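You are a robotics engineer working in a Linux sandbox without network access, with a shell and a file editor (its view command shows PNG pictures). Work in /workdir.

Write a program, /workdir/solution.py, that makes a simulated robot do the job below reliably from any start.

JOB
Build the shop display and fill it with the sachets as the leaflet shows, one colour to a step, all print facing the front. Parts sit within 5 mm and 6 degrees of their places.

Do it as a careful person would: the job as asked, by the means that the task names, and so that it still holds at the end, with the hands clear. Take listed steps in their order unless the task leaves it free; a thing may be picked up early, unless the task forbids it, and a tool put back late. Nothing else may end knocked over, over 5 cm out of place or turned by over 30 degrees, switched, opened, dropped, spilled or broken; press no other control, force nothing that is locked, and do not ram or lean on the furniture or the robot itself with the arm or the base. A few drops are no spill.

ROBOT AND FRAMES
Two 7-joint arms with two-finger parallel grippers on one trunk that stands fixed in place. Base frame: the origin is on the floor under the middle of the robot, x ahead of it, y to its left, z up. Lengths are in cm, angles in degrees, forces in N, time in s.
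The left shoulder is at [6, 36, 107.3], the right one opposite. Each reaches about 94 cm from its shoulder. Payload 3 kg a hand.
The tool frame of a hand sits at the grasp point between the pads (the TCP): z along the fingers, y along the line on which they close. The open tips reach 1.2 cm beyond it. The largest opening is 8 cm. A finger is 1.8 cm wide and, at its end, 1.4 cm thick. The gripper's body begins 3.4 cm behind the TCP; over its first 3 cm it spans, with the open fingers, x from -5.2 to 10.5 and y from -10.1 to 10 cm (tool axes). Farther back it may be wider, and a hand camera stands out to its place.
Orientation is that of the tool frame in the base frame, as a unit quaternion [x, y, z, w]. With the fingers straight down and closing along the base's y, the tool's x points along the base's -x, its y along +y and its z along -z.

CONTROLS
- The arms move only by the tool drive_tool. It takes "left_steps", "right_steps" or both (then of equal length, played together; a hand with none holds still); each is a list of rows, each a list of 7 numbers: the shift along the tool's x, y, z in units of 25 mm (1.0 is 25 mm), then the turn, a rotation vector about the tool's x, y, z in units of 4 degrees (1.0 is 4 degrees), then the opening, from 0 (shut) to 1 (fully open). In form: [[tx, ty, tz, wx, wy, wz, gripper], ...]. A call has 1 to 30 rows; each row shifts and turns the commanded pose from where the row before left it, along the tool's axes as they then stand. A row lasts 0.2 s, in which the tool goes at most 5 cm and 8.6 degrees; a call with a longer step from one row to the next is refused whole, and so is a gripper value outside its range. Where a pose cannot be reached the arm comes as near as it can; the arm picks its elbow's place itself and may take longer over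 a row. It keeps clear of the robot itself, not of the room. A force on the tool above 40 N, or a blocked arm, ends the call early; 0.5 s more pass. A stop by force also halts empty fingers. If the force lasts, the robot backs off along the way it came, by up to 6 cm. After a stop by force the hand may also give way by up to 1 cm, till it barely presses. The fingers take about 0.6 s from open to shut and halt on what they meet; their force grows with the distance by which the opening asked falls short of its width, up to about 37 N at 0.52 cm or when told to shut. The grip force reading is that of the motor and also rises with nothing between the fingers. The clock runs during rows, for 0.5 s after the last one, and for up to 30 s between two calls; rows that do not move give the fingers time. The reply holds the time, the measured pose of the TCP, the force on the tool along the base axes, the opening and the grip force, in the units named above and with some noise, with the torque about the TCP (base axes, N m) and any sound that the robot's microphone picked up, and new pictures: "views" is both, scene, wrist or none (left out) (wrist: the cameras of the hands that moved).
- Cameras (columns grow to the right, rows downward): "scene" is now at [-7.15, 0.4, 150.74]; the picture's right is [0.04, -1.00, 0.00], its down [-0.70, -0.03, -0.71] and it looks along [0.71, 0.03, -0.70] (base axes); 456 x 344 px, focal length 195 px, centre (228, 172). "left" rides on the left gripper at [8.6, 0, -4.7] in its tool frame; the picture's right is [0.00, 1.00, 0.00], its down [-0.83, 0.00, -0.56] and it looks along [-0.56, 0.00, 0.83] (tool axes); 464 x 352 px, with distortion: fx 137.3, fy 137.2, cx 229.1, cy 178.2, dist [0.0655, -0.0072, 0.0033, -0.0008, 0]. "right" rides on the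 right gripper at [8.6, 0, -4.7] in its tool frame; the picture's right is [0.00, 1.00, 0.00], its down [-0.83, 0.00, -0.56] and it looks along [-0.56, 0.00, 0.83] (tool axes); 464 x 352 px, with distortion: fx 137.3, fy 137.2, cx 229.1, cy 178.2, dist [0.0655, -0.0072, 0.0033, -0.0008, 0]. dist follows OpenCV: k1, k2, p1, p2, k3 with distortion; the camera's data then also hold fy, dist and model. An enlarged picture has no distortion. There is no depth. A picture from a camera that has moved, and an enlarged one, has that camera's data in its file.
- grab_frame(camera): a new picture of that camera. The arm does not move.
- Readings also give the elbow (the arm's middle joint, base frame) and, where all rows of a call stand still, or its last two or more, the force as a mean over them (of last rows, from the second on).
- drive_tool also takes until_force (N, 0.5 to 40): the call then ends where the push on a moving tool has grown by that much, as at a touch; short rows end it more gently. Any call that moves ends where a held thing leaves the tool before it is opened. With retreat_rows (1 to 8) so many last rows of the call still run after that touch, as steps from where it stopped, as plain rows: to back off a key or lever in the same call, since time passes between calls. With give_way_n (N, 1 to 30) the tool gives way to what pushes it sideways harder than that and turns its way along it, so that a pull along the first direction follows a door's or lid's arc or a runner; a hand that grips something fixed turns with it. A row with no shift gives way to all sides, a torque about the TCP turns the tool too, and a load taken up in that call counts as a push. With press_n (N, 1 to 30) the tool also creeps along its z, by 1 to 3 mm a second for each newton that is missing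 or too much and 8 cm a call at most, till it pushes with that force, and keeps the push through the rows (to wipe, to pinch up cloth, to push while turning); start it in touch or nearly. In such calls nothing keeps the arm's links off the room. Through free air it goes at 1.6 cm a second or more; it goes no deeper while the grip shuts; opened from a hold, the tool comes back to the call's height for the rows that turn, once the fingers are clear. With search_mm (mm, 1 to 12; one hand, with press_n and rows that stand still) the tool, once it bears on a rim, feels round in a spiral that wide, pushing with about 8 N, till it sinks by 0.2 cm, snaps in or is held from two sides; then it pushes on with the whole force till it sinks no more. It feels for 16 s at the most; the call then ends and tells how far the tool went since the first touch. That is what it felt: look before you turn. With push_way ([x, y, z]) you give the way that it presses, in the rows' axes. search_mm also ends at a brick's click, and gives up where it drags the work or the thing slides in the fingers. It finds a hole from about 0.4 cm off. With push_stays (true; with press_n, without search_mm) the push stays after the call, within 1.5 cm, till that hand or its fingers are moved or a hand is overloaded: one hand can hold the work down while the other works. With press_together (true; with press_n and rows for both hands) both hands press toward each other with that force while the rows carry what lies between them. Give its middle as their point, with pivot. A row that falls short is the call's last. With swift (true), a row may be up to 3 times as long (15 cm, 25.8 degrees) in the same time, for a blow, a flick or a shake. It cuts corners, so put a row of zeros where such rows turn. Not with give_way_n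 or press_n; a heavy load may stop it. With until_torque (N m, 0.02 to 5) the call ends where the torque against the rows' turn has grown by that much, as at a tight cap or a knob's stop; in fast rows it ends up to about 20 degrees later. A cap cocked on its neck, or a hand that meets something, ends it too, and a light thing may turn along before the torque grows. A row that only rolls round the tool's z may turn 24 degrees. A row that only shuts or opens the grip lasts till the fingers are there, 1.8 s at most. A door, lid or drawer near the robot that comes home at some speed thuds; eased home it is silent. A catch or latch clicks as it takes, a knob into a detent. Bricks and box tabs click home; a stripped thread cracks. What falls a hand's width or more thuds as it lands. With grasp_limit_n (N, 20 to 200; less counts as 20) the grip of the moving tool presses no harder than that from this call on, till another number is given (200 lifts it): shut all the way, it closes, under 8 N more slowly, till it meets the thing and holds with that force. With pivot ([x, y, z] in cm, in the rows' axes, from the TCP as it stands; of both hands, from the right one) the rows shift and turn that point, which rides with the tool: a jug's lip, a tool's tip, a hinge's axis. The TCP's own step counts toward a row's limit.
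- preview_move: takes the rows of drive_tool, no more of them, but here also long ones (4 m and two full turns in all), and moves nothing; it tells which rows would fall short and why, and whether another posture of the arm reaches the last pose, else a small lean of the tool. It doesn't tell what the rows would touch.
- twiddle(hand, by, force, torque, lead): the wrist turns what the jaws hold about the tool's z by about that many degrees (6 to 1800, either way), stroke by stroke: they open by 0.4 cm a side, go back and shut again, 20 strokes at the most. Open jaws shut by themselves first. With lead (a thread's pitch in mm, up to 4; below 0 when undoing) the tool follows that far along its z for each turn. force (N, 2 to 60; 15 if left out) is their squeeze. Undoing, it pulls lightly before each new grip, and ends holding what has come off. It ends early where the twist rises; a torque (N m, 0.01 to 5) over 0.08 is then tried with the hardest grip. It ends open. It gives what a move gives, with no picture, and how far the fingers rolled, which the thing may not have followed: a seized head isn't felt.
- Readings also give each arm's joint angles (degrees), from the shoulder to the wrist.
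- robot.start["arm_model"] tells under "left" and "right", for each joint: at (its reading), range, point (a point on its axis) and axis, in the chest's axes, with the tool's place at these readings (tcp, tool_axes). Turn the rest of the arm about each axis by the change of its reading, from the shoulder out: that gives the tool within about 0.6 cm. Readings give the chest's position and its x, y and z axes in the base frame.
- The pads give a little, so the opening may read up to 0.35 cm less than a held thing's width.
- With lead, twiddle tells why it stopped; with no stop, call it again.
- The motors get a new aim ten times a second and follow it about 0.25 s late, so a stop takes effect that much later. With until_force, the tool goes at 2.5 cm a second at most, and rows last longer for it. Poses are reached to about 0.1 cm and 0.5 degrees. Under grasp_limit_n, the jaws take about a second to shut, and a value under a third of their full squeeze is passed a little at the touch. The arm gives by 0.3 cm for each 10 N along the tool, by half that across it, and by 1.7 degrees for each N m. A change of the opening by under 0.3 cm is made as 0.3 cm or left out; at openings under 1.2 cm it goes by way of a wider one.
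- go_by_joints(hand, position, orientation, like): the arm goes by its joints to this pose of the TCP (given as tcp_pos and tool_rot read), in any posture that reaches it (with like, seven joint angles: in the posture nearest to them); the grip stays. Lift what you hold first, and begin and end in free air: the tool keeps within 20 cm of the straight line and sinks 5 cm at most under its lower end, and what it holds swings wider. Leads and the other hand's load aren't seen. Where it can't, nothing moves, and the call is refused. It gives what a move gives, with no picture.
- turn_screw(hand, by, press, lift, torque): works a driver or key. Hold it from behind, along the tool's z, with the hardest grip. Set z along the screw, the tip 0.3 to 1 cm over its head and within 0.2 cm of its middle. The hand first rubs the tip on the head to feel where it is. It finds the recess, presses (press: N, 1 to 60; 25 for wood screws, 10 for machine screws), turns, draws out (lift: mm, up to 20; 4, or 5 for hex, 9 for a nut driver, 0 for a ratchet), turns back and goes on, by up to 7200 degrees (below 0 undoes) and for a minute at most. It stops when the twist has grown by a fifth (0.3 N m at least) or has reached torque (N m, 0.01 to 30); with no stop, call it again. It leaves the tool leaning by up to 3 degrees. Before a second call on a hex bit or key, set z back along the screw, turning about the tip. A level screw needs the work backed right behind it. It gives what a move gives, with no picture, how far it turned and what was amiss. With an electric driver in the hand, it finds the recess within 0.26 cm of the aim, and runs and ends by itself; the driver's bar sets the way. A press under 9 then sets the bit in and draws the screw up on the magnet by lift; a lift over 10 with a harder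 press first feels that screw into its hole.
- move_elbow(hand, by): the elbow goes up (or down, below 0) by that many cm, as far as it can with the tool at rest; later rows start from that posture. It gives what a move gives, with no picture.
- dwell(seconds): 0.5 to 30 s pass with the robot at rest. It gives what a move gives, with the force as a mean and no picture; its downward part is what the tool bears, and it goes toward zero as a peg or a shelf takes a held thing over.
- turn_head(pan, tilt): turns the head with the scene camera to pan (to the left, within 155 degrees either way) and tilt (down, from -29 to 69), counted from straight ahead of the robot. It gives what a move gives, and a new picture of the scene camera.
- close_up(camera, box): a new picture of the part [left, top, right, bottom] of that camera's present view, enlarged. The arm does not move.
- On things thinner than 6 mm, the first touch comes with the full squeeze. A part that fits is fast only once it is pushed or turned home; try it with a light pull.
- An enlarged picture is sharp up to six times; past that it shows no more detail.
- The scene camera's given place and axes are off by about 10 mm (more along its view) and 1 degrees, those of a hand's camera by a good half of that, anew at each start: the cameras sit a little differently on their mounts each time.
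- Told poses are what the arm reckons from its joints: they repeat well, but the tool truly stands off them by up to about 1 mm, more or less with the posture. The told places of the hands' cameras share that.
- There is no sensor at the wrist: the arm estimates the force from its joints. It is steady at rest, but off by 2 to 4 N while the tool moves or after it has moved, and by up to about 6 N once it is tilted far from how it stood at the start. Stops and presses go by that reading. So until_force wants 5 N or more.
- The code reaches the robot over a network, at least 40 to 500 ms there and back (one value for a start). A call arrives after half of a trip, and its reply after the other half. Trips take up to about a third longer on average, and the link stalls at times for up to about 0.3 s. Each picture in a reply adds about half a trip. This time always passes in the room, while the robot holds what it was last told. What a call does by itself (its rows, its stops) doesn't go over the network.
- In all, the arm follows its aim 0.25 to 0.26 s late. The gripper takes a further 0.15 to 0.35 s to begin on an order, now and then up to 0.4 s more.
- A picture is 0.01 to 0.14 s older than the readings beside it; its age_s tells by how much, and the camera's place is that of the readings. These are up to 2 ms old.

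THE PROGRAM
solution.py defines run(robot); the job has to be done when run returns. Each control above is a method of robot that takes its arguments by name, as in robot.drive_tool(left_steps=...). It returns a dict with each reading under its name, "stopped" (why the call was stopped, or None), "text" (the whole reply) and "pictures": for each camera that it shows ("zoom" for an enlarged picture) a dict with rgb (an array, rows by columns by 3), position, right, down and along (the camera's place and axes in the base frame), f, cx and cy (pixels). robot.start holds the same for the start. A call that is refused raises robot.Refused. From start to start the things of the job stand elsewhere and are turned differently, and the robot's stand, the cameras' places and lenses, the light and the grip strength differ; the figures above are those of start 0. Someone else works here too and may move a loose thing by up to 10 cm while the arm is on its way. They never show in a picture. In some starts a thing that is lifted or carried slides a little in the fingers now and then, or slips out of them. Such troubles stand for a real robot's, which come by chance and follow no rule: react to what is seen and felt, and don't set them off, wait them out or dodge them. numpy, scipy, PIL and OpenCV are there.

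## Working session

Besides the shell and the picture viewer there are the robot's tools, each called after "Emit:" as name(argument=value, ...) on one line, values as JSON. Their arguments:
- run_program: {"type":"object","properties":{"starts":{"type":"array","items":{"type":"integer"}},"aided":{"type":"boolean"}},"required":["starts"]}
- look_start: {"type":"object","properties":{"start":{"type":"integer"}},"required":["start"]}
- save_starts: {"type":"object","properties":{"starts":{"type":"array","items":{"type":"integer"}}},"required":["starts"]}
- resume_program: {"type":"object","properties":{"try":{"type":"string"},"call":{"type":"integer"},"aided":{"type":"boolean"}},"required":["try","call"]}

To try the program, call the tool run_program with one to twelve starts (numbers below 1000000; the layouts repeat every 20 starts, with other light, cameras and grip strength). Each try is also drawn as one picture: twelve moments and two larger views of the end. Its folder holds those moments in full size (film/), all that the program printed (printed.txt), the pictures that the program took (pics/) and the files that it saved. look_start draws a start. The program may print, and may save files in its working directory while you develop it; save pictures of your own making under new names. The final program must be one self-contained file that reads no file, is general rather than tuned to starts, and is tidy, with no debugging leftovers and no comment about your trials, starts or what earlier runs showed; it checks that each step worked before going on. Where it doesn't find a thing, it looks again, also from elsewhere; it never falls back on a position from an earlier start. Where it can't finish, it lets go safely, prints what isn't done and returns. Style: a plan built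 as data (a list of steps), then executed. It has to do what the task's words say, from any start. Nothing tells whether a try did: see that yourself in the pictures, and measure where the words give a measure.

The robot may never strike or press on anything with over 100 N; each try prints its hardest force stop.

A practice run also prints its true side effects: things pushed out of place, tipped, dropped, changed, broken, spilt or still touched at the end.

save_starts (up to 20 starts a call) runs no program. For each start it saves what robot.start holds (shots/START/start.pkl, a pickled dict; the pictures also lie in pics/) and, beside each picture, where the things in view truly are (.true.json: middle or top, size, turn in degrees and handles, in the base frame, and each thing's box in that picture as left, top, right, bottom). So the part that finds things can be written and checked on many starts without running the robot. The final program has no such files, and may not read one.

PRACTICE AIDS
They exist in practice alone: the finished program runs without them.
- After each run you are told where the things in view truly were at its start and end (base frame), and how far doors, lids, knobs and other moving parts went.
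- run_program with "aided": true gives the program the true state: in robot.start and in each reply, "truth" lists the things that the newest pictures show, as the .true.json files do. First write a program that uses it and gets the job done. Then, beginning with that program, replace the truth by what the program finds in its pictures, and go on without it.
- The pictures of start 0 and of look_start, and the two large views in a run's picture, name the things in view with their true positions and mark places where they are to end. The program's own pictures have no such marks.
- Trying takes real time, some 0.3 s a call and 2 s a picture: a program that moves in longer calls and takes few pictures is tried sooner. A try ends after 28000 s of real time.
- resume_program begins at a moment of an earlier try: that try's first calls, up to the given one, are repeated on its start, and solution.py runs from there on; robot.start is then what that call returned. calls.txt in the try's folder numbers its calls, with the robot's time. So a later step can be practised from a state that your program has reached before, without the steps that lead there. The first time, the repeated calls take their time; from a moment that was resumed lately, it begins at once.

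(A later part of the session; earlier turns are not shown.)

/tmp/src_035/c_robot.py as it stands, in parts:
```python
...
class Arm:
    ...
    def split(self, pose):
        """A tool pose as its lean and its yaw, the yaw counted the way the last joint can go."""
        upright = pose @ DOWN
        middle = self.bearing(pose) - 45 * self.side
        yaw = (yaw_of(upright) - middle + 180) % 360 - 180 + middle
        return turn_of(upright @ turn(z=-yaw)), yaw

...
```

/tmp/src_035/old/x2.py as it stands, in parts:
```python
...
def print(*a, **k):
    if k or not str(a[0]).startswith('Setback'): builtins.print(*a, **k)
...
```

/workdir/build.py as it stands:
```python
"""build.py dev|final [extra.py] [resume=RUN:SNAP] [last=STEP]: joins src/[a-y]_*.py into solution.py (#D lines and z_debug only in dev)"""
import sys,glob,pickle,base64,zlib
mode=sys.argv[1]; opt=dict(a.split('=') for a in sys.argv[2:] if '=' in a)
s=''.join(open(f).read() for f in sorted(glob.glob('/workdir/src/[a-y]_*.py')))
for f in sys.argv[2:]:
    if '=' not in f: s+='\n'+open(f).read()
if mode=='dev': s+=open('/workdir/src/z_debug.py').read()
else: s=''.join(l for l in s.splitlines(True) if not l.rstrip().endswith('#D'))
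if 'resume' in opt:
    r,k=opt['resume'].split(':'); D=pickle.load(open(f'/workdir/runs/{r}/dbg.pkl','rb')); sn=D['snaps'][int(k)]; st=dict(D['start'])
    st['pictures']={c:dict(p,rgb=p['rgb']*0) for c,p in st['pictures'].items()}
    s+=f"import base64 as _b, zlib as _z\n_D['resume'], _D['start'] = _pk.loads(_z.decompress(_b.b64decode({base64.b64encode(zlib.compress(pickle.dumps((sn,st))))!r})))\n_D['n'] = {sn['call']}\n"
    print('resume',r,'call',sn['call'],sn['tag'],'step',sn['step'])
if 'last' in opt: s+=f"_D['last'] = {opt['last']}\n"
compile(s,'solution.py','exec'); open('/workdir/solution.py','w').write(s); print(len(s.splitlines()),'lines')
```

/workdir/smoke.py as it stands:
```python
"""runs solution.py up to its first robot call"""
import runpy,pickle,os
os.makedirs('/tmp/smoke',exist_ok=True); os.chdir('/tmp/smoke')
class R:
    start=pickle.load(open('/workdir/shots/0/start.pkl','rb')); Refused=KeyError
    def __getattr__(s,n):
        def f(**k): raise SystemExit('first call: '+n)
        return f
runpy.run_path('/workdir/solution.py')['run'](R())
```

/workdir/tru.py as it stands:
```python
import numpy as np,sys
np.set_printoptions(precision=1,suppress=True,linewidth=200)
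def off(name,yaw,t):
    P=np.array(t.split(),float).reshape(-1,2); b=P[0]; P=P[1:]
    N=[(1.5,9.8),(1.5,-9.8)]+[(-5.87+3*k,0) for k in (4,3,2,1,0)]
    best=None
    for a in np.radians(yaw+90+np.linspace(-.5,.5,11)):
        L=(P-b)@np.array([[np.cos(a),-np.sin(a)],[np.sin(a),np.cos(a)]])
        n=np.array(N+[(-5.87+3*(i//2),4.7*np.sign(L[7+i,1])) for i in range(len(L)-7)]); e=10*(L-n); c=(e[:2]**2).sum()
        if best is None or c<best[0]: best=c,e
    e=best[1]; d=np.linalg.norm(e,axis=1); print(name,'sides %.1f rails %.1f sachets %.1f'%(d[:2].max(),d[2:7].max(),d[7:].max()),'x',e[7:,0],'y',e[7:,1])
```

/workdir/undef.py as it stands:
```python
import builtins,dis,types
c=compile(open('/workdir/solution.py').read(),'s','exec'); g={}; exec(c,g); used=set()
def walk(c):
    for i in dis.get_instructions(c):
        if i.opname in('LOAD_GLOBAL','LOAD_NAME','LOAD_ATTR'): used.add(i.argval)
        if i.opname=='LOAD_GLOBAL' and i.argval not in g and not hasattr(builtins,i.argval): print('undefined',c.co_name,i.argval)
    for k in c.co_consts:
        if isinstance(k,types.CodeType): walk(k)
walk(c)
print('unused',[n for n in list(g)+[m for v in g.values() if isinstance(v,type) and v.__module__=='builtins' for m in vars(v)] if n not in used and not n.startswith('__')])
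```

Emit:
run_program(starts=[301,303,304,306,309,312,314,315,316,319])

```text
start 301: the program ran to its end; ended at 1544 s after 800 calls; force stops 0; side effects: none; picture: runs/035_start301/film.png
truly, at the start (base frame, cm): display base middle [70.9, 3.0, 73.0], turned -87.0 degrees; stepped side middle [66.3, -35.3, 79.0], turned -90.0 degrees; stepped side middle [66.3, -39.7, 79.0], turned -90.0 degrees; pocket rail middle [73.7, 41.2, 74.0], turned -2.0 degrees; pocket rail middle [73.5, 36.2, 74.0], turned -2.0 degrees; pocket rail middle [73.3, 31.2, 74.0], turned -2.0 degrees; pocket rail middle [73.2, 26.2, 74.0], turned -2.0 degrees; pocket rail middle [73.0, 21.2, 74.0], turned -2.0 degrees; moringa sachet middle [68.3, -26.4, 77.8], turned -90.0 degrees; moringa sachet middle [61.1, -17.0, 77.8], turned -90.0 degrees; roselle sachet middle [71.9, -26.4, 77.8], turned -90.0 degrees; roselle sachet middle [64.7, -17.0, 77.8], turned -90.0 degrees; lemongrass sachet middle [57.5, -17.0, 77.8], turned -90.0 degrees; lemongrass sachet middle [64.7, -26.4, 77.8], turned -90.0 degrees; blue pea sachet middle [61.1, -26.4, 77.8], turned -90.0 degrees; blue pea sachet middle [71.9, -17.0, 77.8], turned -90.0 degrees
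truly, at the end (base frame, cm): display base middle [60.3, 2.6, 73.0], turned -88.0 degrees; stepped side middle [61.5, 12.4, 79.0], turned -88.0 degrees; stepped side middle [62.1, -7.2, 79.0], turned -88.0 degrees; pocket rail middle [66.4, 2.7, 82.4], turned -88.0 degrees; pocket rail middle [63.4, 2.7, 80.8], turned -88.0 degrees; pocket rail middle [60.4, 2.5, 79.2], turned -88.0 degrees; pocket rail middle [57.4, 2.3, 77.6], turned -88.0 degrees; pocket rail middle [54.4, 2.2, 76.0], turned -88.0 degrees; moringa sachet middle [54.8, -2.6, 80.4], turned -88.0 degrees; moringa sachet middle [54.5, 6.9, 80.4], turned -88.0 degrees; roselle sachet middle [57.8, -2.3, 82.0], turned -88.0 degrees; roselle sachet middle [57.5, 7.1, 82.0], turned -88.0 degrees; lemongrass sachet middle [60.5, 7.3, 83.6], turned -88.0 degrees; lemongrass sachet middle [60.8, -2.3, 83.6], turned -88.0 degrees; blue pea sachet middle [63.8, -2.0, 85.2], turned -88.0 degrees; blue pea sachet middle [63.5, 7.4, 85.2], turned -88.0 degrees
Setback: the rail does not go into its slot.
The parts sit within 3.6 mm and 4.2 degrees of their places.
The display is built and filled.

start 303: the program ran to its end; ended at 1426 s after 831 calls; force stops 0; side effects: none; picture: runs/035_start303/film.png
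truly, at the start (base frame, cm): display base middle [72.8, 3.4, 73.0], turned -89.0 degrees; stepped side middle [65.7, -35.1, 79.0], turned -93.0 degrees; stepped side middle [65.5, -39.5, 79.0], turned -93.0 degrees; pocket rail middle [73.3, 41.0, 74.0], turned 0.0 degrees; pocket rail middle [73.3, 36.0, 74.0], turned 0.0 degrees; pocket rail middle [73.3, 31.0, 74.0], turned 0.0 degrees; pocket rail middle [73.3, 26.0, 74.0], turned 0.0 degrees; pocket rail middle [73.3, 21.0, 74.0], turned 0.0 degrees; moringa sachet middle [68.2, -26.3, 77.8], turned -93.0 degrees; moringa sachet middle [61.4, -16.6, 77.8], turned -93.0 degrees; roselle sachet middle [71.8, -26.4, 77.8], turned -93.0 degrees; roselle sachet middle [65.0, -16.7, 77.8], turned -93.0 degrees; lemongrass sachet middle [57.8, -16.4, 77.8], turned -93.0 degrees; lemongrass sachet middle [64.6, -26.1, 77.8], turned -93.0 degrees; blue pea sachet middle [61.0, -26.0, 77.8], turned -93.0 degrees; blue pea sachet middle [72.2, -17.1, 77.8], turned -93.0 degrees
truly, at the end (base frame, cm): display base middle [60.0, 2.9, 73.0], turned -89.0 degrees; stepped side middle [61.4, 12.8, 79.0], turned -89.0 degrees; stepped side middle [61.8, -6.9, 79.0], turned -89.0 degrees; pocket rail middle [66.2, 3.0, 82.4], turned -89.0 degrees; pocket rail middle [63.3, 2.9, 80.8], turned -89.0 degrees; pocket rail middle [60.2, 2.8, 79.2], turned -89.0 degrees; pocket rail middle [57.2, 2.8, 77.6], turned -89.0 degrees; pocket rail middle [54.3, 2.7, 76.0], turned -89.0 degrees; moringa sachet middle [54.6, -1.9, 80.4], turned -89.0 degrees; moringa sachet middle [54.4, 7.5, 80.4], turned -89.0 degrees; roselle sachet middle [57.5, -1.9, 82.0], turned -89.0 degrees; roselle sachet middle [57.3, 7.5, 82.0], turned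 -89.0 degrees; lemongrass sachet middle [60.4, 7.6, 83.6], turned -89.0 degrees; lemongrass sachet middle [60.5, -1.8, 83.6], turned -89.0 degrees; blue pea sachet middle [63.6, -1.8, 85.2], turned -89.0 degrees; blue pea sachet middle [63.4, 7.6, 85.2], turned -89.0 degrees
Setback: the rail slipped out of the fingers.
Setback: the green sachet slipped out of the fingers.
Setback: the black tag does not hang in the hand as it should.
Setback: the black tag slipped out of the fingers.
Setback: the left hand finds no way.
The parts sit within 3.1 mm and 3.3 degrees of their places.
The display is built and filled.

start 304: the program ran to its end; ended at 1208 s after 686 calls; force stops 0; side effects: none; picture: runs/035_start304/film.png
truly, at the start (base frame, cm): display base middle [64.6, -2.2, 73.0], turned -85.0 degrees; stepped side middle [61.3, -40.3, 79.0], turned -90.0 degrees; stepped side middle [61.3, -44.7, 79.0], turned -90.0 degrees; pocket rail middle [68.4, 35.2, 74.0], turned -4.0 degrees; pocket rail middle [68.1, 30.3, 74.0], turned -4.0 degrees; pocket rail middle [67.8, 25.3, 74.0], turned -4.0 degrees; pocket rail middle [67.5, 20.3, 74.0], turned -4.0 degrees; pocket rail middle [67.2, 15.3, 74.0], turned -4.0 degrees; moringa sachet middle [63.3, -31.4, 77.8], turned -90.0 degrees; moringa sachet middle [56.1, -22.0, 77.8], turned -90.0 degrees; roselle sachet middle [66.9, -31.4, 77.8], turned -90.0 degrees; roselle sachet middle [59.7, -22.0, 77.8], turned -90.0 degrees; lemongrass sachet middle [52.5, -22.0, 77.8], turned -90.0 degrees; lemongrass sachet middle [59.7, -31.4, 77.8], turned -90.0 degrees; blue pea sachet middle [56.1, -31.4, 77.8], turned -90.0 degrees; blue pea sachet middle [66.9, -22.0, 77.8], turned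 -90.0 degrees
truly, at the end (base frame, cm): display base middle [55.1, -2.2, 73.0], turned -87.0 degrees; stepped side middle [56.2, 7.6, 79.0], turned -87.0 degrees; stepped side middle [57.1, -12.0, 79.0], turned -87.0 degrees; pocket rail middle [61.3, -1.9, 82.4], turned -87.0 degrees; pocket rail middle [58.3, -2.2, 80.8], turned -87.0 degrees; pocket rail middle [55.3, -2.2, 79.2], turned -87.0 degrees; pocket rail middle [52.3, -2.3, 77.6], turned -87.0 degrees; pocket rail middle [49.3, -2.6, 76.0], turned -87.0 degrees; moringa sachet middle [49.8, -7.3, 80.4], turned -87.0 degrees; moringa sachet middle [49.3, 2.0, 80.4], turned -87.0 degrees; roselle sachet middle [52.8, -6.8, 82.0], turned -87.0 degrees; roselle sachet middle [52.3, 2.5, 82.0], turned -87.0 degrees; lemongrass sachet middle [55.4, 2.6, 83.6], turned -87.0 degrees; lemongrass sachet middle [55.8, -6.8, 83.6], turned -87.0 degrees; blue pea sachet middle [58.7, -6.8, 85.2], turned -87.0 degrees; blue pea sachet middle [58.3, 2.6, 85.2], turned -87.0 degrees
The parts sit within 3.5 mm and 3.8 degrees of their places.
The display is built and filled.

start 306: the program ran to its end; ended at 1416 s after 775 calls; force stops 0; side effects: none; picture: runs/035_start306/film.png
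truly, at the start (base frame, cm): display base middle [75.5, 12.1, 73.0], turned -89.0 degrees; stepped side middle [70.3, -25.3, 79.0], turned -90.0 degrees; stepped side middle [70.3, -29.7, 79.0], turned -90.0 degrees; pocket rail middle [79.5, 51.1, 74.0], turned -7.0 degrees; pocket rail middle [78.8, 46.1, 74.0], turned -7.0 degrees; pocket rail middle [78.2, 41.2, 74.0], turned -7.0 degrees; pocket rail middle [77.6, 36.2, 74.0], turned -7.0 degrees; pocket rail middle [76.9, 31.3, 74.0], turned -7.0 degrees; moringa sachet middle [72.3, -16.4, 77.8], turned -90.0 degrees; moringa sachet middle [65.1, -7.0, 77.8], turned -90.0 degrees; roselle sachet middle [75.9, -16.4, 77.8], turned -90.0 degrees; roselle sachet middle [68.7, -7.0, 77.8], turned -90.0 degrees; lemongrass sachet middle [61.5, -7.0, 77.8], turned -90.0 degrees; lemongrass sachet middle [68.7, -16.4, 77.8], turned -90.0 degrees; blue pea sachet middle [65.1, -16.4, 77.8], turned -90.0 degrees; blue pea sachet middle [75.9, -7.0, 77.8], turned -90.0 degrees
truly, at the end (base frame, cm): display base middle [53.9, 10.4, 73.0], turned -89.0 degrees; stepped side middle [55.2, 20.3, 79.0], turned -89.0 degrees; stepped side middle [55.7, 0.7, 79.0], turned -89.0 degrees; pocket rail middle [60.1, 10.5, 82.4], turned -89.0 degrees; pocket rail middle [57.1, 10.6, 80.8], turned -89.0 degrees; pocket rail middle [54.1, 10.3, 79.2], turned -89.0 degrees; pocket rail middle [51.1, 10.3, 77.6], turned -89.0 degrees; pocket rail middle [48.1, 10.2, 76.0], turned -89.0 degrees; moringa sachet middle [48.5, 5.6, 80.4], turned -89.0 degrees; moringa sachet middle [48.3, 15.0, 80.4], turned -89.0 degrees; roselle sachet middle [51.4, 5.7, 82.0], turned -89.0 degrees; roselle sachet middle [51.2, 15.0, 82.0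], turned -89.0 degrees; lemongrass sachet middle [54.2, 15.1, 83.6], turned -89.0 degrees; lemongrass sachet middle [54.5, 5.7, 83.6], turned -89.0 degrees; blue pea sachet middle [57.5, 6.0, 85.2], turned -89.0 degrees; blue pea sachet middle [57.3, 15.3, 85.2], turned -89.0 degrees
Setback: the base does not slide.
Setback: the left hand finds no way.
The parts sit within 3.7 mm and 4.2 degrees of their places.
The display is built and filled.

start 309: the program ran to its end; ended at 1355 s after 743 calls; force stops 0; side effects: none; picture: runs/035_start309/film.png
truly, at the start (base frame, cm): display base middle [66.3, 3.6, 73.0], turned -87.0 degrees; stepped side middle [61.6, -36.0, 79.0], turned -86.0 degrees; stepped side middle [61.9, -40.4, 79.0], turned -86.0 degrees; pocket rail middle [68.8, 40.2, 74.0], turned 0.0 degrees; pocket rail middle [68.8, 35.2, 74.0], turned 0.0 degrees; pocket rail middle [68.8, 30.2, 74.0], turned 0.0 degrees; pocket rail middle [68.8, 25.2, 74.0], turned 0.0 degrees; pocket rail middle [68.8, 20.2, 74.0], turned 0.0 degrees; moringa sachet middle [63.0, -26.9, 77.8], turned -86.0 degrees; moringa sachet middle [55.2, -18.1, 77.8], turned -86.0 degrees; roselle sachet middle [66.6, -26.7, 77.8], turned -86.0 degrees; roselle sachet middle [58.8, -17.8, 77.8], turned -86.0 degrees; lemongrass sachet middle [51.6, -18.3, 77.8], turned -86.0 degrees; lemongrass sachet middle [59.4, -27.2, 77.8], turned -86.0 degrees; blue pea sachet middle [55.8, -27.5, 77.8], turned -86.0 degrees; blue pea sachet middle [66.0, -17.3, 77.8], turned -86.0 degrees
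truly, at the end (base frame, cm): display base middle [56.6, 2.1, 73.0], turned -90.0 degrees; stepped side middle [58.1, 11.9, 79.0], turned -90.0 degrees; stepped side middle [58.1, -7.7, 79.0], turned -90.0 degrees; pocket rail middle [62.8, 2.0, 82.4], turned 90.0 degrees; pocket rail middle [59.8, 2.0, 80.8], turned -90.0 degrees; pocket rail middle [56.8, 2.0, 79.2], turned -90.0 degrees; pocket rail middle [53.8, 2.0, 77.6], turned -90.0 degrees; pocket rail middle [50.8, 2.1, 76.0], turned -90.0 degrees; moringa sachet middle [51.0, -2.5, 80.4], turned -90.0 degrees; moringa sachet middle [51.0, 6.9, 80.4], turned -90.0 degrees; roselle sachet middle [54.1, -2.6, 82.0], turned -90.0 degrees; roselle sachet middle [54.1, 6.7, 82.0], turned -90.0 degrees; lemongrass sachet middle [57.0, 6.7, 83.6], turned -90.0 degrees; lemongrass sachet middle [57.1, -2.6, 83.6], turned -90.0 degrees; blue pea sachet middle [60.0, -2.6, 85.2], turned -90.0 degrees; blue pea sachet middle [60.0, 6.7, 85.2], turned -90.0 degrees
Setback: the base does not slide.
The parts sit within 3.5 mm and 4.0 degrees of their places.
The display is built and filled.

start 312: the program ran to its end; ended at 1281 s after 694 calls; force stops 0; side effects: none; picture: runs/035_start312/film.png
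truly, at the start (base frame, cm): display base middle [65.0, -6.8, 73.0], turned -87.0 degrees; stepped side middle [61.3, -45.3, 79.0], turned -90.0 degrees; stepped side middle [61.3, -49.7, 79.0], turned -90.0 degrees; pocket rail middle [67.9, 30.9, 74.0], turned 2.0 degrees; pocket rail middle [68.0, 25.9, 74.0], turned 2.0 degrees; pocket rail middle [68.2, 20.9, 74.0], turned 2.0 degrees; pocket rail middle [68.4, 15.9, 74.0], turned 2.0 degrees; pocket rail middle [68.6, 10.9, 74.0], turned 2.0 degrees; moringa sachet middle [63.3, -36.4, 77.8], turned -90.0 degrees; moringa sachet middle [56.1, -27.0, 77.8], turned -90.0 degrees; roselle sachet middle [66.9, -36.4, 77.8], turned -90.0 degrees; roselle sachet middle [59.7, -27.0, 77.8], turned -90.0 degrees; lemongrass sachet middle [52.5, -27.0, 77.8], turned -90.0 degrees; lemongrass sachet middle [59.7, -36.4, 77.8], turned -90.0 degrees; blue pea sachet middle [56.1, -36.4, 77.8], turned -90.0 degrees; blue pea sachet middle [66.9, -27.0, 77.8], turned -90.0 degrees
truly, at the end (base frame, cm): display base middle [56.4, -7.2, 73.0], turned -88.0 degrees; stepped side middle [57.5, 2.6, 79.0], turned -88.0 degrees; stepped side middle [58.3, -17.0, 79.0], turned -88.0 degrees; pocket rail middle [62.6, -7.0, 82.4], turned -88.0 degrees; pocket rail middle [59.6, -7.2, 80.8], turned -88.0 degrees; pocket rail middle [56.6, -7.3, 79.2], turned -88.0 degrees; pocket rail middle [53.6, -7.4, 77.6], turned -88.0 degrees; pocket rail middle [50.7, -7.5, 76.0], turned -88.0 degrees; moringa sachet middle [51.1, -12.2, 80.4], turned -88.0 degrees; moringa sachet middle [50.7, -2.8, 80.4], turned -88.0 degrees; roselle sachet middle [54.0, -12.0, 82.0], turned -88.0 degrees; roselle sachet middle [53.6, -2.6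, 82.0], turned -88.0 degrees; lemongrass sachet middle [56.6, -2.5, 83.6], turned -88.0 degrees; lemongrass sachet middle [57.0, -12.0, 83.6], turned -88.0 degrees; blue pea sachet middle [60.0, -11.8, 85.2], turned -88.0 degrees; blue pea sachet middle [59.6, -2.4, 85.2], turned -88.0 degrees
The parts sit within 3.3 mm and 3.8 degrees of their places.
The display is built and filled.

start 314: the program ran to its end; ended at 1213 s after 726 calls; force stops 0; side effects: none; picture: runs/035_start314/film.png
truly, at the start (base frame, cm): display base middle [68.6, 8.1, 73.0], turned -96.0 degrees; stepped side middle [65.3, -30.4, 79.0], turned -91.0 degrees; stepped side middle [65.2, -34.8, 79.0], turned -91.0 degrees; pocket rail middle [72.8, 45.2, 74.0], turned -1.0 degrees; pocket rail middle [72.7, 40.2, 74.0], turned -1.0 degrees; pocket rail middle [72.7, 35.2, 74.0], turned -1.0 degrees; pocket rail middle [69.9, 29.5, 74.0], turned -4.0 degrees; pocket rail middle [72.6, 25.2, 74.0], turned -1.0 degrees; moringa sachet middle [67.5, -21.6, 77.8], turned -91.0 degrees; moringa sachet middle [60.5, -12.0, 77.8], turned -91.0 degrees; roselle sachet middle [71.1, -21.7, 77.8], turned -91.0 degrees; roselle sachet middle [64.1, -12.1, 77.8], turned -91.0 degrees; lemongrass sachet middle [56.9, -11.9, 77.8], turned -91.0 degrees; lemongrass sachet middle [63.9, -21.5, 77.8], turned -91.0 degrees; blue pea sachet middle [60.3, -21.4, 77.8], turned -91.0 degrees; blue pea sachet middle [71.3, -12.3, 77.8], turned -91.0 degrees
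truly, at the end (base frame, cm): display base middle [57.8, 7.9, 73.0], turned -96.0 degrees; stepped side middle [60.3, 17.5, 79.0], turned -96.0 degrees; stepped side middle [58.4, -2.1, 79.0], turned -96.0 degrees; pocket rail middle [64.0, 7.1, 82.4], turned 84.0 degrees; pocket rail middle [61.0, 7.4, 80.8], turned 84.0 degrees; pocket rail middle [58.0, 7.7, 79.2], turned 84.0 degrees; pocket rail middle [55.0, 8.0, 77.6], turned 84.0 degrees; pocket rail middle [52.0, 8.3, 76.0], turned 85.0 degrees; moringa sachet middle [51.8, 3.7, 80.4], turned -95.0 degrees; moringa sachet middle [52.7, 12.9, 80.4], turned -95.0 degrees; roselle sachet middle [54.8, 3.3, 82.0], turned -96.0 degrees; roselle sachet middle [55.7, 12.6, 82.0], turned -96.0 degrees; lemongrass sachet middle [58.2, 12.4, 83.6], turned -96.0 degrees; lemongrass sachet middle [57.3, 3.1, 83.6], turned -96.0 degrees; blue pea sachet middle [60.2, 2.6, 85.2], turned -96.0 degrees; blue pea sachet middle [61.1, 12.2, 85.2], turned -96.0 degrees
Setback: the left hand finds no way.
The parts sit within 3.0 mm and 3.3 degrees of their places.
The display is built and filled.

start 315: the program ran to its end; ended at 1490 s after 666 calls; force stops 0; side effects: none; picture: runs/035_start315/film.png
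truly, at the start (base frame, cm): display base middle [68.0, -2.8, 73.0], turned -88.0 degrees; stepped side middle [62.0, -41.3, 79.0], turned -87.0 degrees; stepped side middle [62.2, -45.7, 79.0], turned -87.0 degrees; pocket rail middle [66.1, 35.4, 74.0], turned 1.0 degrees; pocket rail middle [66.2, 30.4, 74.0], turned 1.0 degrees; pocket rail middle [66.3, 25.4, 74.0], turned 1.0 degrees; pocket rail middle [66.4, 20.4, 74.0], turned 1.0 degrees; pocket rail middle [66.5, 15.4, 74.0], turned 1.0 degrees; moringa sachet middle [63.5, -32.3, 77.8], turned -87.0 degrees; moringa sachet middle [55.7, -23.4, 77.8], turned -87.0 degrees; roselle sachet middle [67.1, -32.1, 77.8], turned -87.0 degrees; roselle sachet middle [59.3, -23.2, 77.8], turned -87.0 degrees; lemongrass sachet middle [52.1, -23.6, 77.8], turned -87.0 degrees; lemongrass sachet middle [59.9, -32.5, 77.8], turned -87.0 degrees; blue pea sachet middle [56.3, -32.7, 77.8], turned -87.0 degrees; blue pea sachet middle [66.5, -22.7, 77.8], turned -87.0 degrees
truly, at the end (base frame, cm): display base middle [54.5, -4.2, 73.0], turned -88.0 degrees; stepped side middle [55.7, 5.7, 79.0], turned -88.0 degrees; stepped side middle [56.4, -13.9, 79.0], turned -88.0 degrees; pocket rail middle [60.7, -4.1, 82.4], turned -88.0 degrees; pocket rail middle [57.7, -4.2, 80.8], turned -88.0 degrees; pocket rail middle [54.7, -4.3, 79.2], turned -88.0 degrees; pocket rail middle [51.8, -4.4, 77.6], turned -88.0 degrees; pocket rail middle [48.7, -4.4, 76.0], turned -88.0 degrees; moringa sachet middle [49.0, -9.2, 80.4], turned -88.0 degrees; moringa sachet middle [48.7, 0.2, 80.4], turned -88.0 degrees; roselle sachet middle [52.1, -9.1, 82.0], turned -88.0 degrees; roselle sachet middle [51.8, 0.2, 82.0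], turned -88.0 degrees; lemongrass sachet middle [54.8, 0.4, 83.6], turned -88.0 degrees; lemongrass sachet middle [55.1, -9.0, 83.6], turned -88.0 degrees; blue pea sachet middle [58.1, -9.0, 85.2], turned -88.0 degrees; blue pea sachet middle [57.8, 0.5, 85.2], turned -88.0 degrees
The parts sit within 3.5 mm and 3.5 degrees of their places.
The display is built and filled.

start 316: the program ran to its end; ended at 1427 s after 695 calls; force stops 0; side effects: none; picture: runs/035_start316/film.png
truly, at the start (base frame, cm): display base middle [80.3, -1.4, 73.0], turned -92.0 degrees; stepped side middle [76.3, -40.3, 79.0], turned -90.0 degrees; stepped side middle [76.3, -44.7, 79.0], turned -90.0 degrees; pocket rail middle [81.7, 36.5, 74.0], turned 0.0 degrees; pocket rail middle [81.7, 31.5, 74.0], turned 0.0 degrees; pocket rail middle [81.6, 26.5, 74.0], turned 0.0 degrees; pocket rail middle [81.6, 21.5, 74.0], turned 0.0 degrees; pocket rail middle [81.6, 16.5, 74.0], turned 0.0 degrees; moringa sachet middle [78.3, -31.4, 77.8], turned -90.0 degrees; moringa sachet middle [71.1, -22.0, 77.8], turned -90.0 degrees; roselle sachet middle [81.9, -31.4, 77.8], turned -90.0 degrees; roselle sachet middle [74.7, -22.0, 77.8], turned -90.0 degrees; lemongrass sachet middle [67.5, -22.0, 77.8], turned -90.0 degrees; lemongrass sachet middle [74.7, -31.4, 77.8], turned -90.0 degrees; blue pea sachet middle [71.1, -31.4, 77.8], turned -90.0 degrees; blue pea sachet middle [81.9, -22.0, 77.8], turned -90.0 degrees
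truly, at the end (base frame, cm): display base middle [63.4, -2.0, 73.0], turned -92.0 degrees; stepped side middle [65.4, 7.8, 79.0], turned -92.0 degrees; stepped side middle [64.6, -11.9, 79.0], turned -92.0 degrees; pocket rail middle [69.6, -2.4, 82.4], turned 88.0 degrees; pocket rail middle [66.6, -2.2, 80.8], turned 88.0 degrees; pocket rail middle [63.6, -2.1, 79.2], turned 88.0 degrees; pocket rail middle [60.6, -1.9, 77.6], turned 88.0 degrees; pocket rail middle [57.6, -1.8, 76.0], turned 88.0 degrees; moringa sachet middle [57.6, -6.5, 80.4], turned -92.0 degrees; moringa sachet middle [58.0, 2.8, 80.4], turned -92.0 degrees; roselle sachet middle [60.7, -6.6, 82.0], turned -92.0 degrees; roselle sachet middle [61.1, 2.8, 82.0], turned -92.0 degrees; lemongrass sachet middle [64.0, 2.7, 83.6], turned -92.0 degrees; lemongrass sachet middle [63.6, -6.8, 83.6], turned -92.0 degrees; blue pea sachet middle [66.7, -7.0, 85.2], turned -92.0 degrees; blue pea sachet middle [67.0, 2.5, 85.2], turned -92.0 degrees
The parts sit within 4.1 mm and 4.4 degrees of their places.
The display is built and filled.

start 319: the program ran to its end; ended at 1432 s after 830 calls; force stops 1, the hardest at 40 N; side effects: none; picture: runs/035_start319/film.png
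truly, at the start (base frame, cm): display base middle [68.1, -1.4, 73.0], turned -86.0 degrees; stepped side middle [60.8, -40.7, 79.0], turned -88.0 degrees; stepped side middle [61.0, -45.1, 79.0], turned -88.0 degrees; pocket rail middle [68.3, 36.0, 74.0], turned 0.0 degrees; pocket rail middle [68.3, 31.0, 74.0], turned 0.0 degrees; pocket rail middle [68.3, 26.0, 74.0], turned 0.0 degrees; pocket rail middle [68.3, 21.0, 74.0], turned 0.0 degrees; pocket rail middle [68.3, 16.0, 74.0], turned 0.0 degrees; moringa sachet middle [62.6, -31.7, 77.8], turned -88.0 degrees; moringa sachet middle [55.1, -22.6, 77.8], turned -88.0 degrees; roselle sachet middle [66.2, -31.6, 77.8], turned -88.0 degrees; roselle sachet middle [58.7, -22.4, 77.8], turned -88.0 degrees; lemongrass sachet middle [51.5, -22.7, 77.8], turned -88.0 degrees; lemongrass sachet middle [59.0, -31.8, 77.8], turned -88.0 degrees; blue pea sachet middle [55.4, -32.0, 77.8], turned -88.0 degrees; blue pea sachet middle [65.9, -22.2, 77.8], turned -88.0 degrees
truly, at the end (base frame, cm): display base middle [56.2, -2.2, 73.0], turned -87.0 degrees; stepped side middle [57.1, 7.7, 79.0], turned -86.0 degrees; stepped side middle [58.3, -11.9, 79.0], turned -87.0 degrees; pocket rail middle [62.3, -1.8, 82.4], turned -86.0 degrees; pocket rail middle [59.3, -2.1, 80.8], turned -86.0 degrees; pocket rail middle [56.3, -2.2, 79.2], turned -86.0 degrees; pocket rail middle [53.3, -2.3, 77.6], turned -86.0 degrees; pocket rail middle [50.3, -2.6, 76.0], turned -86.0 degrees; moringa sachet middle [50.8, -7.1, 80.4], turned -86.0 degrees; moringa sachet middle [50.2, 2.3, 80.4], turned -86.0 degrees; roselle sachet middle [53.8, -6.9, 82.0], turned -86.0 degrees; roselle sachet middle [53.2, 2.5, 82.0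], turned -86.0 degrees; lemongrass sachet middle [56.1, 2.6, 83.6], turned -86.0 degrees; lemongrass sachet middle [56.8, -6.9, 83.6], turned -86.0 degrees; blue pea sachet middle [59.8, -6.6, 85.2], turned -86.0 degrees; blue pea sachet middle [59.2, 2.8, 85.2], turned -86.0 degrees
Setback: the rail was not caught by the fingers.
Setback: the black tag slipped out of the fingers.
The parts sit within 2.1 mm and 2.6 degrees of their places.
The display is built and filled.
```

```bash
cd /workdir && python3 - <<'E'
from tru import *
off('301',-88,'60.3 2.6 61.5 12.4 62.1 -7.2 66.4 2.7 63.4 2.7 60.4 2.5 57.4 2.3 54.4 2.2 54.8 -2.6 54.5 6.9 57.8 -2.3 57.5 7.1 60.5 7.3 60.8 -2.3 63.8 -2.0 63.5 7.4')
off('303',-89,'60.0 2.9 61.4 12.8 61.8 -6.9 66.2 3.0 63.3 2.9 60.2 2.8 57.2 2.8 54.3 2.7 54.6 -1.9 54.4 7.5 57.5 -1.9 57.3 7.5 60.4 7.6 60.5 -1.8 63.6 -1.8 63.4 7.6')
off('304',-87,'55.1 -2.2 56.2 7.6 57.1 -12.0 61.3 -1.9 58.3 -2.2 55.3 -2.2 52.3 -2.3 49.3 -2.6 49.8 -7.3 49.3 2.0 52.8 -6.8 52.3 2.5 55.4 2.6 55.8 -6.8 58.7 -6.8 58.3 2.6')
off('306',-89,'53.9 10.4 55.2 20.3 55.7 0.7 60.1 10.5 57.1 10.6 54.1 10.3 51.1 10.3 48.1 10.2 48.5 5.6 48.3 15.0 51.4 5.7 51.2 15.0 54.2 15.1 54.5 5.7 57.5 6.0 57.3 15.3')
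off('309',-90,'56.6 2.1 58.1 11.9 58.1 -7.7 62.8 2.0 59.8 2.0 56.8 2.0 53.8 2.0 50.8 2.1 51.0 -2.5 51.0 6.9 54.1 -2.6 54.1 6.7 57.0 6.7 57.1 -2.6 60.0 -2.6 60.0 6.7')
off('312',-88,'56.4 -7.2 57.5 2.6 58.3 -17.0 62.6 -7.0 59.6 -7.2 56.6 -7.3 53.6 -7.4 50.7 -7.5 51.1 -12.2 50.7 -2.8 54.0 -12.0 53.6 -2.6 56.6 -2.5 57.0 -12.0 60.0 -11.8 59.6 -2.4')
off('314',-96,'57.8 7.9 60.3 17.5 58.4 -2.1 64.0 7.1 61.0 7.4 58.0 7.7 55.0 8.0 52.0 8.3 51.8 3.7 52.7 12.9 54.8 3.3 55.7 12.6 58.2 12.4 57.3 3.1 60.2 2.6 61.1 12.2')
off('315',-88,'54.5 -4.2 55.7 5.7 56.4 -13.9 60.7 -4.1 57.7 -4.2 54.7 -4.3 51.8 -4.4 48.7 -4.4 49.0 -9.2 48.7 0.2 52.1 -9.1 51.8 0.2 54.8 0.4 55.1 -9.0 58.1 -9.0 57.8 0.5')
off('316',-92,'63.4 -2.0 65.4 7.8 64.6 -11.9 69.6 -2.4 66.6 -2.2 63.6 -2.1 60.6 -1.9 57.6 -1.8 57.6 -6.5 58.0 2.8 60.7 -6.6 61.1 2.8 64.0 2.7 63.6 -6.8 66.7 -7.0 67.0 2.5')
off('319',-87,'56.2 -2.2 57.1 7.7 58.3 -11.9 62.3 -1.8 59.3 -2.1 56.3 -2.2 53.3 -2.3 50.3 -2.6 50.8 -7.1 50.2 2.3 53.8 -6.9 53.2 2.5 56.1 2.6 56.8 -6.9 59.8 -6.6 59.2 2.8')
E
python3 - <<'E'
import glob,cv2,numpy as np
ims=[]
for r in sorted(glob.glob('/workdir/runs/035*')):
    fs=sorted(glob.glob(r+'/pics/*_zoom.png'),key=lambda f:int(f.split('/')[-1].split('_')[0]))
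    print(r[-3:],len(fs),fs[-1][-14:],end='; ')
    im=cv2.imread(fs[-1]); im=cv2.resize(im,(400,304),interpolation=cv2.INTER_AREA); cv2.putText(im,r[-3:],(4,18),0,.6,(0,255,255),2); ims.append(im)
cv2.imwrite('/workdir/pics/m.png',np.vstack([np.hstack(ims[:5]),np.hstack(ims[5:])]))
E
```

```text
301 sides 0.5 rails 2.3 sachets 4.0 x [2.2 2.  2.3 2.  2.1 2.2 2.3 2.1] y [-3.3 -2.3 -1.2 -1.2 -0.1 -2.1 -0.   0. ]
303 sides 1.3 rails 1.9 sachets 3.8 x [3.7 3.7 2.7 2.7 3.7 2.7 3.7 3.7] y [ 0.1  0.2 -0.5 -0.4 -0.1 -0.1 -0.7 -0.7]
304 sides 1.0 rails 1.6 sachets 4.2 x [3.4 2.7 3.6 2.9 3.9 3.6 2.6 2.8] y [-1.5 -2.4  2.1  1.2  0.8  0.7 -0.6 -0.5]
306 sides 0.9 rails 1.4 sachets 4.1 x [3.5 3.9 2.5 2.9 2.9 3.5 3.5 4. ] y [ 0.4  0.5  0.7 -0.3 -0.1 -0.1  2.1  1.1]
309 sides 0.0 rails 1.2 sachets 3.8 x [2.7 2.7 3.7 3.7 2.7 3.7 2.7 2.7] y [ 1.  1.  0. -1. -1.  0.  0. -1.]
312 sides 0.7 rails 1.8 sachets 3.8 x [3.7 3.5 2.8 2.6 2.6 2.8 2.8 2.6] y [-0.8 -0.7  0.   0.1 -0.1 -1.2 -0.4 -0.3]
314 sides 1.2 rails 2.2 sachets 4.1 x [ 3.1  3.1  3.3  3.2 -1.7 -1.6 -2.2 -2.7] y [-0.7 -2.2 -1.7 -2.3 -1.8 -1.3 -3.4 -1. ]
315 sides 0.8 rails 1.9 sachets 3.9 x [1.9 2.4 2.9 3.3 3.4 2.9 2.9 3.4] y [-1.  -0.9 -1.1 -2.  -1.1 -1.2 -2.3 -1.2]
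316 sides 1.3 rails 1.7 sachets 4.0 x [2.6 2.8 3.6 3.8 2.8 2.6 3.7 2.9] y [-0.3 -1.2 -0.   0.   0.2 -0.9 -1.6 -0.6]
319 sides 0.3 rails 0.9 sachets 2.4 x [1.8 1.6 1.9 1.6 0.6 1.8 1.9 1.7] y [ 1.4  1.6  1.6  1.7  1.  -0.3  0.9  1.1]
301 202 s/859_zoom.png; 303 201 s/887_zoom.png; 304 166 s/740_zoom.png; 306 182 s/830_zoom.png; 309 178 s/800_zoom.png; 312 168 s/750_zoom.png; 314 168 s/781_zoom.png; 315 164 s/727_zoom.png; 316 172 s/754_zoom.png; 319 193 s/887_zoom.png; 
```

View /workdir/pics/m.png

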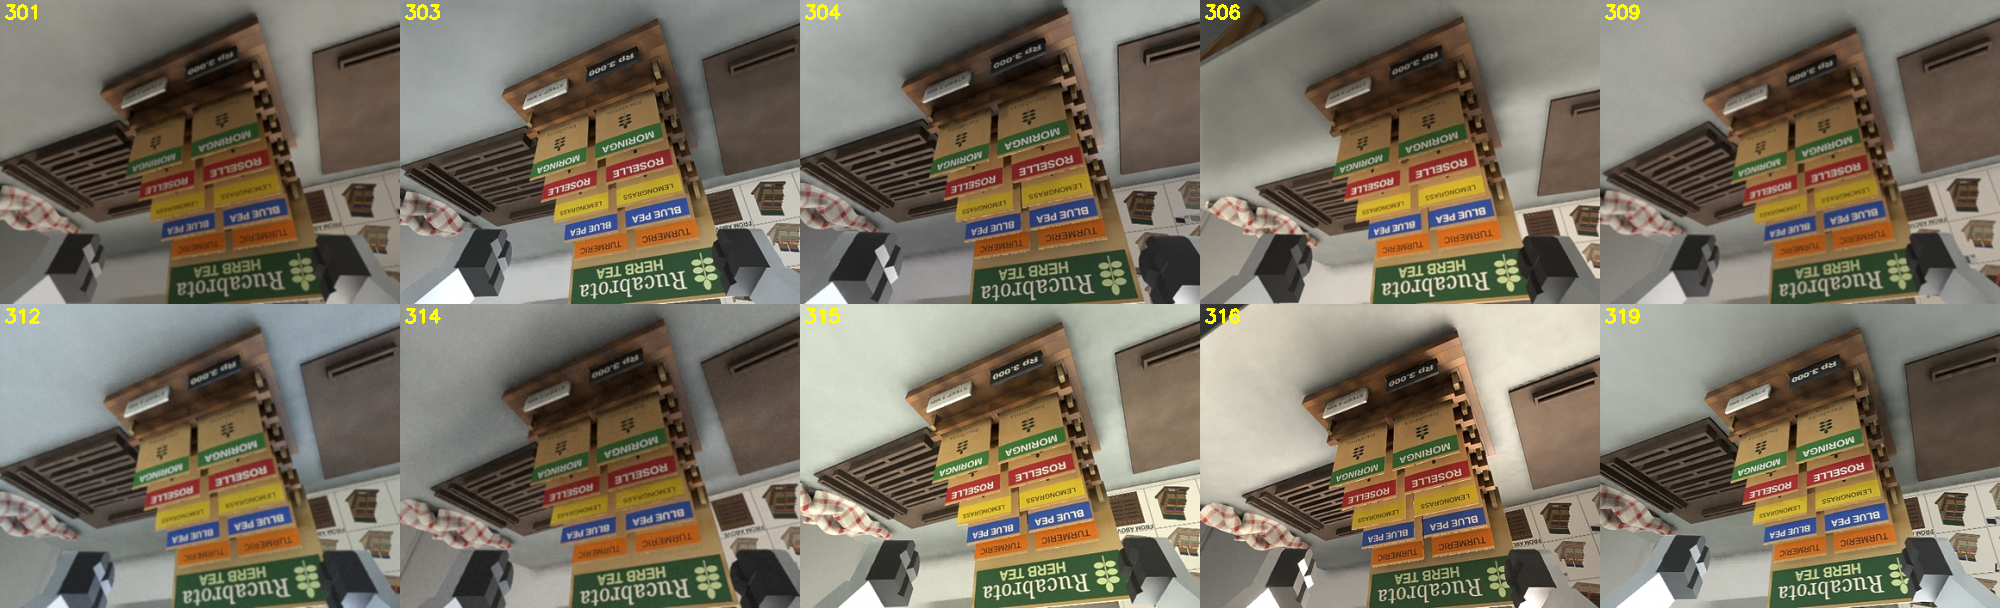

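View /workdir/runs/035_start303/film.png

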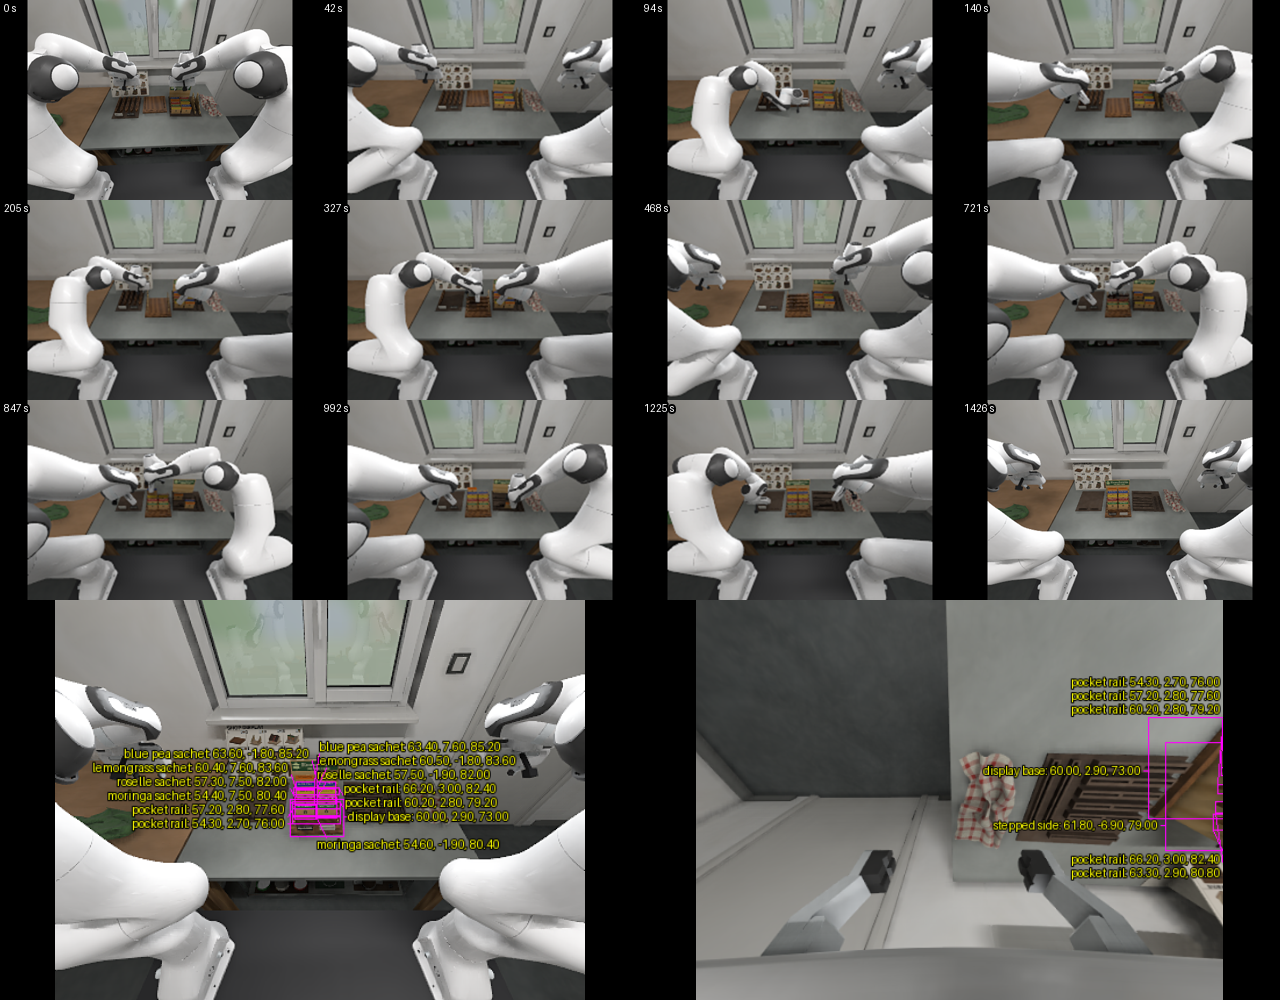

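```bash
cd /workdir && OMP_NUM_THREADS=1 python3 endfit.py 035_start301,60.3,2.6,-88 035_start303,60.0,2.9,-89 2>&1 | cut -c1-400; ls runs/035_start306; grep -n "press_n" runs/035_start306/calls.txt | cut -c1-260 | head -20; sed -n 60,64p runs/035_start306/calls.txt | cut -c1-300
```

```text
035_start301
gre 1.9,-0.9/2.4 | gre 1.6,-2.0/2.1 | red 2.3,-0.0/2.8 | red 2.1,-0.9/2.7 | yel 2.4,0.7/3.0 | yel 2.1,-1.3/2.8 | blu 2.2,0.5/2.8 | blu 2.1,0.4/2.7 | ora 2.8,0.7/3.5 | ora 2.4,0.5/3.1 | hea 0.6,0.9/0.4 | bla 0.1,0.5/0.4 | whi 0.5,0.7/1.1 | 
035_start303
gre 2.3,0.0/2.9 | gre 2.3,-0.1/2.8 | red 1.9,0.1/2.5 | red 1.7,-0.7/2.2 | yel 2.2,-0.4/2.9 | yel 2.2,0.9/2.9 | blu 2.2,-0.9/2.8 | blu 2.6,-0.6/3.3 | ora 2.1,0.4/2.7 | ora 1.6,0.4/2.2 | hea 0.3,0.1/0.2 | bla -0.1,0.0/-0.5 | whi 0.0,0.3/0.1 | 
calls.txt
film
film.png
pics
printed.txt
solution.py
60 82.3 s close_up
61 84.7 s preview_move
62 88.8 s drive_tool
63 89.0 s preview_move
64 94.1 s drive_tool
```

```bash
cd /workdir && python3 build.py dev; python3 smoke.py; python3 undef.py
```

```text
2132 lines
)
                ^^^^^^^^^^^^^^^^^^^^^^^^^^^^^^^^^^
SystemExit: first call: preview_move

unused []
```

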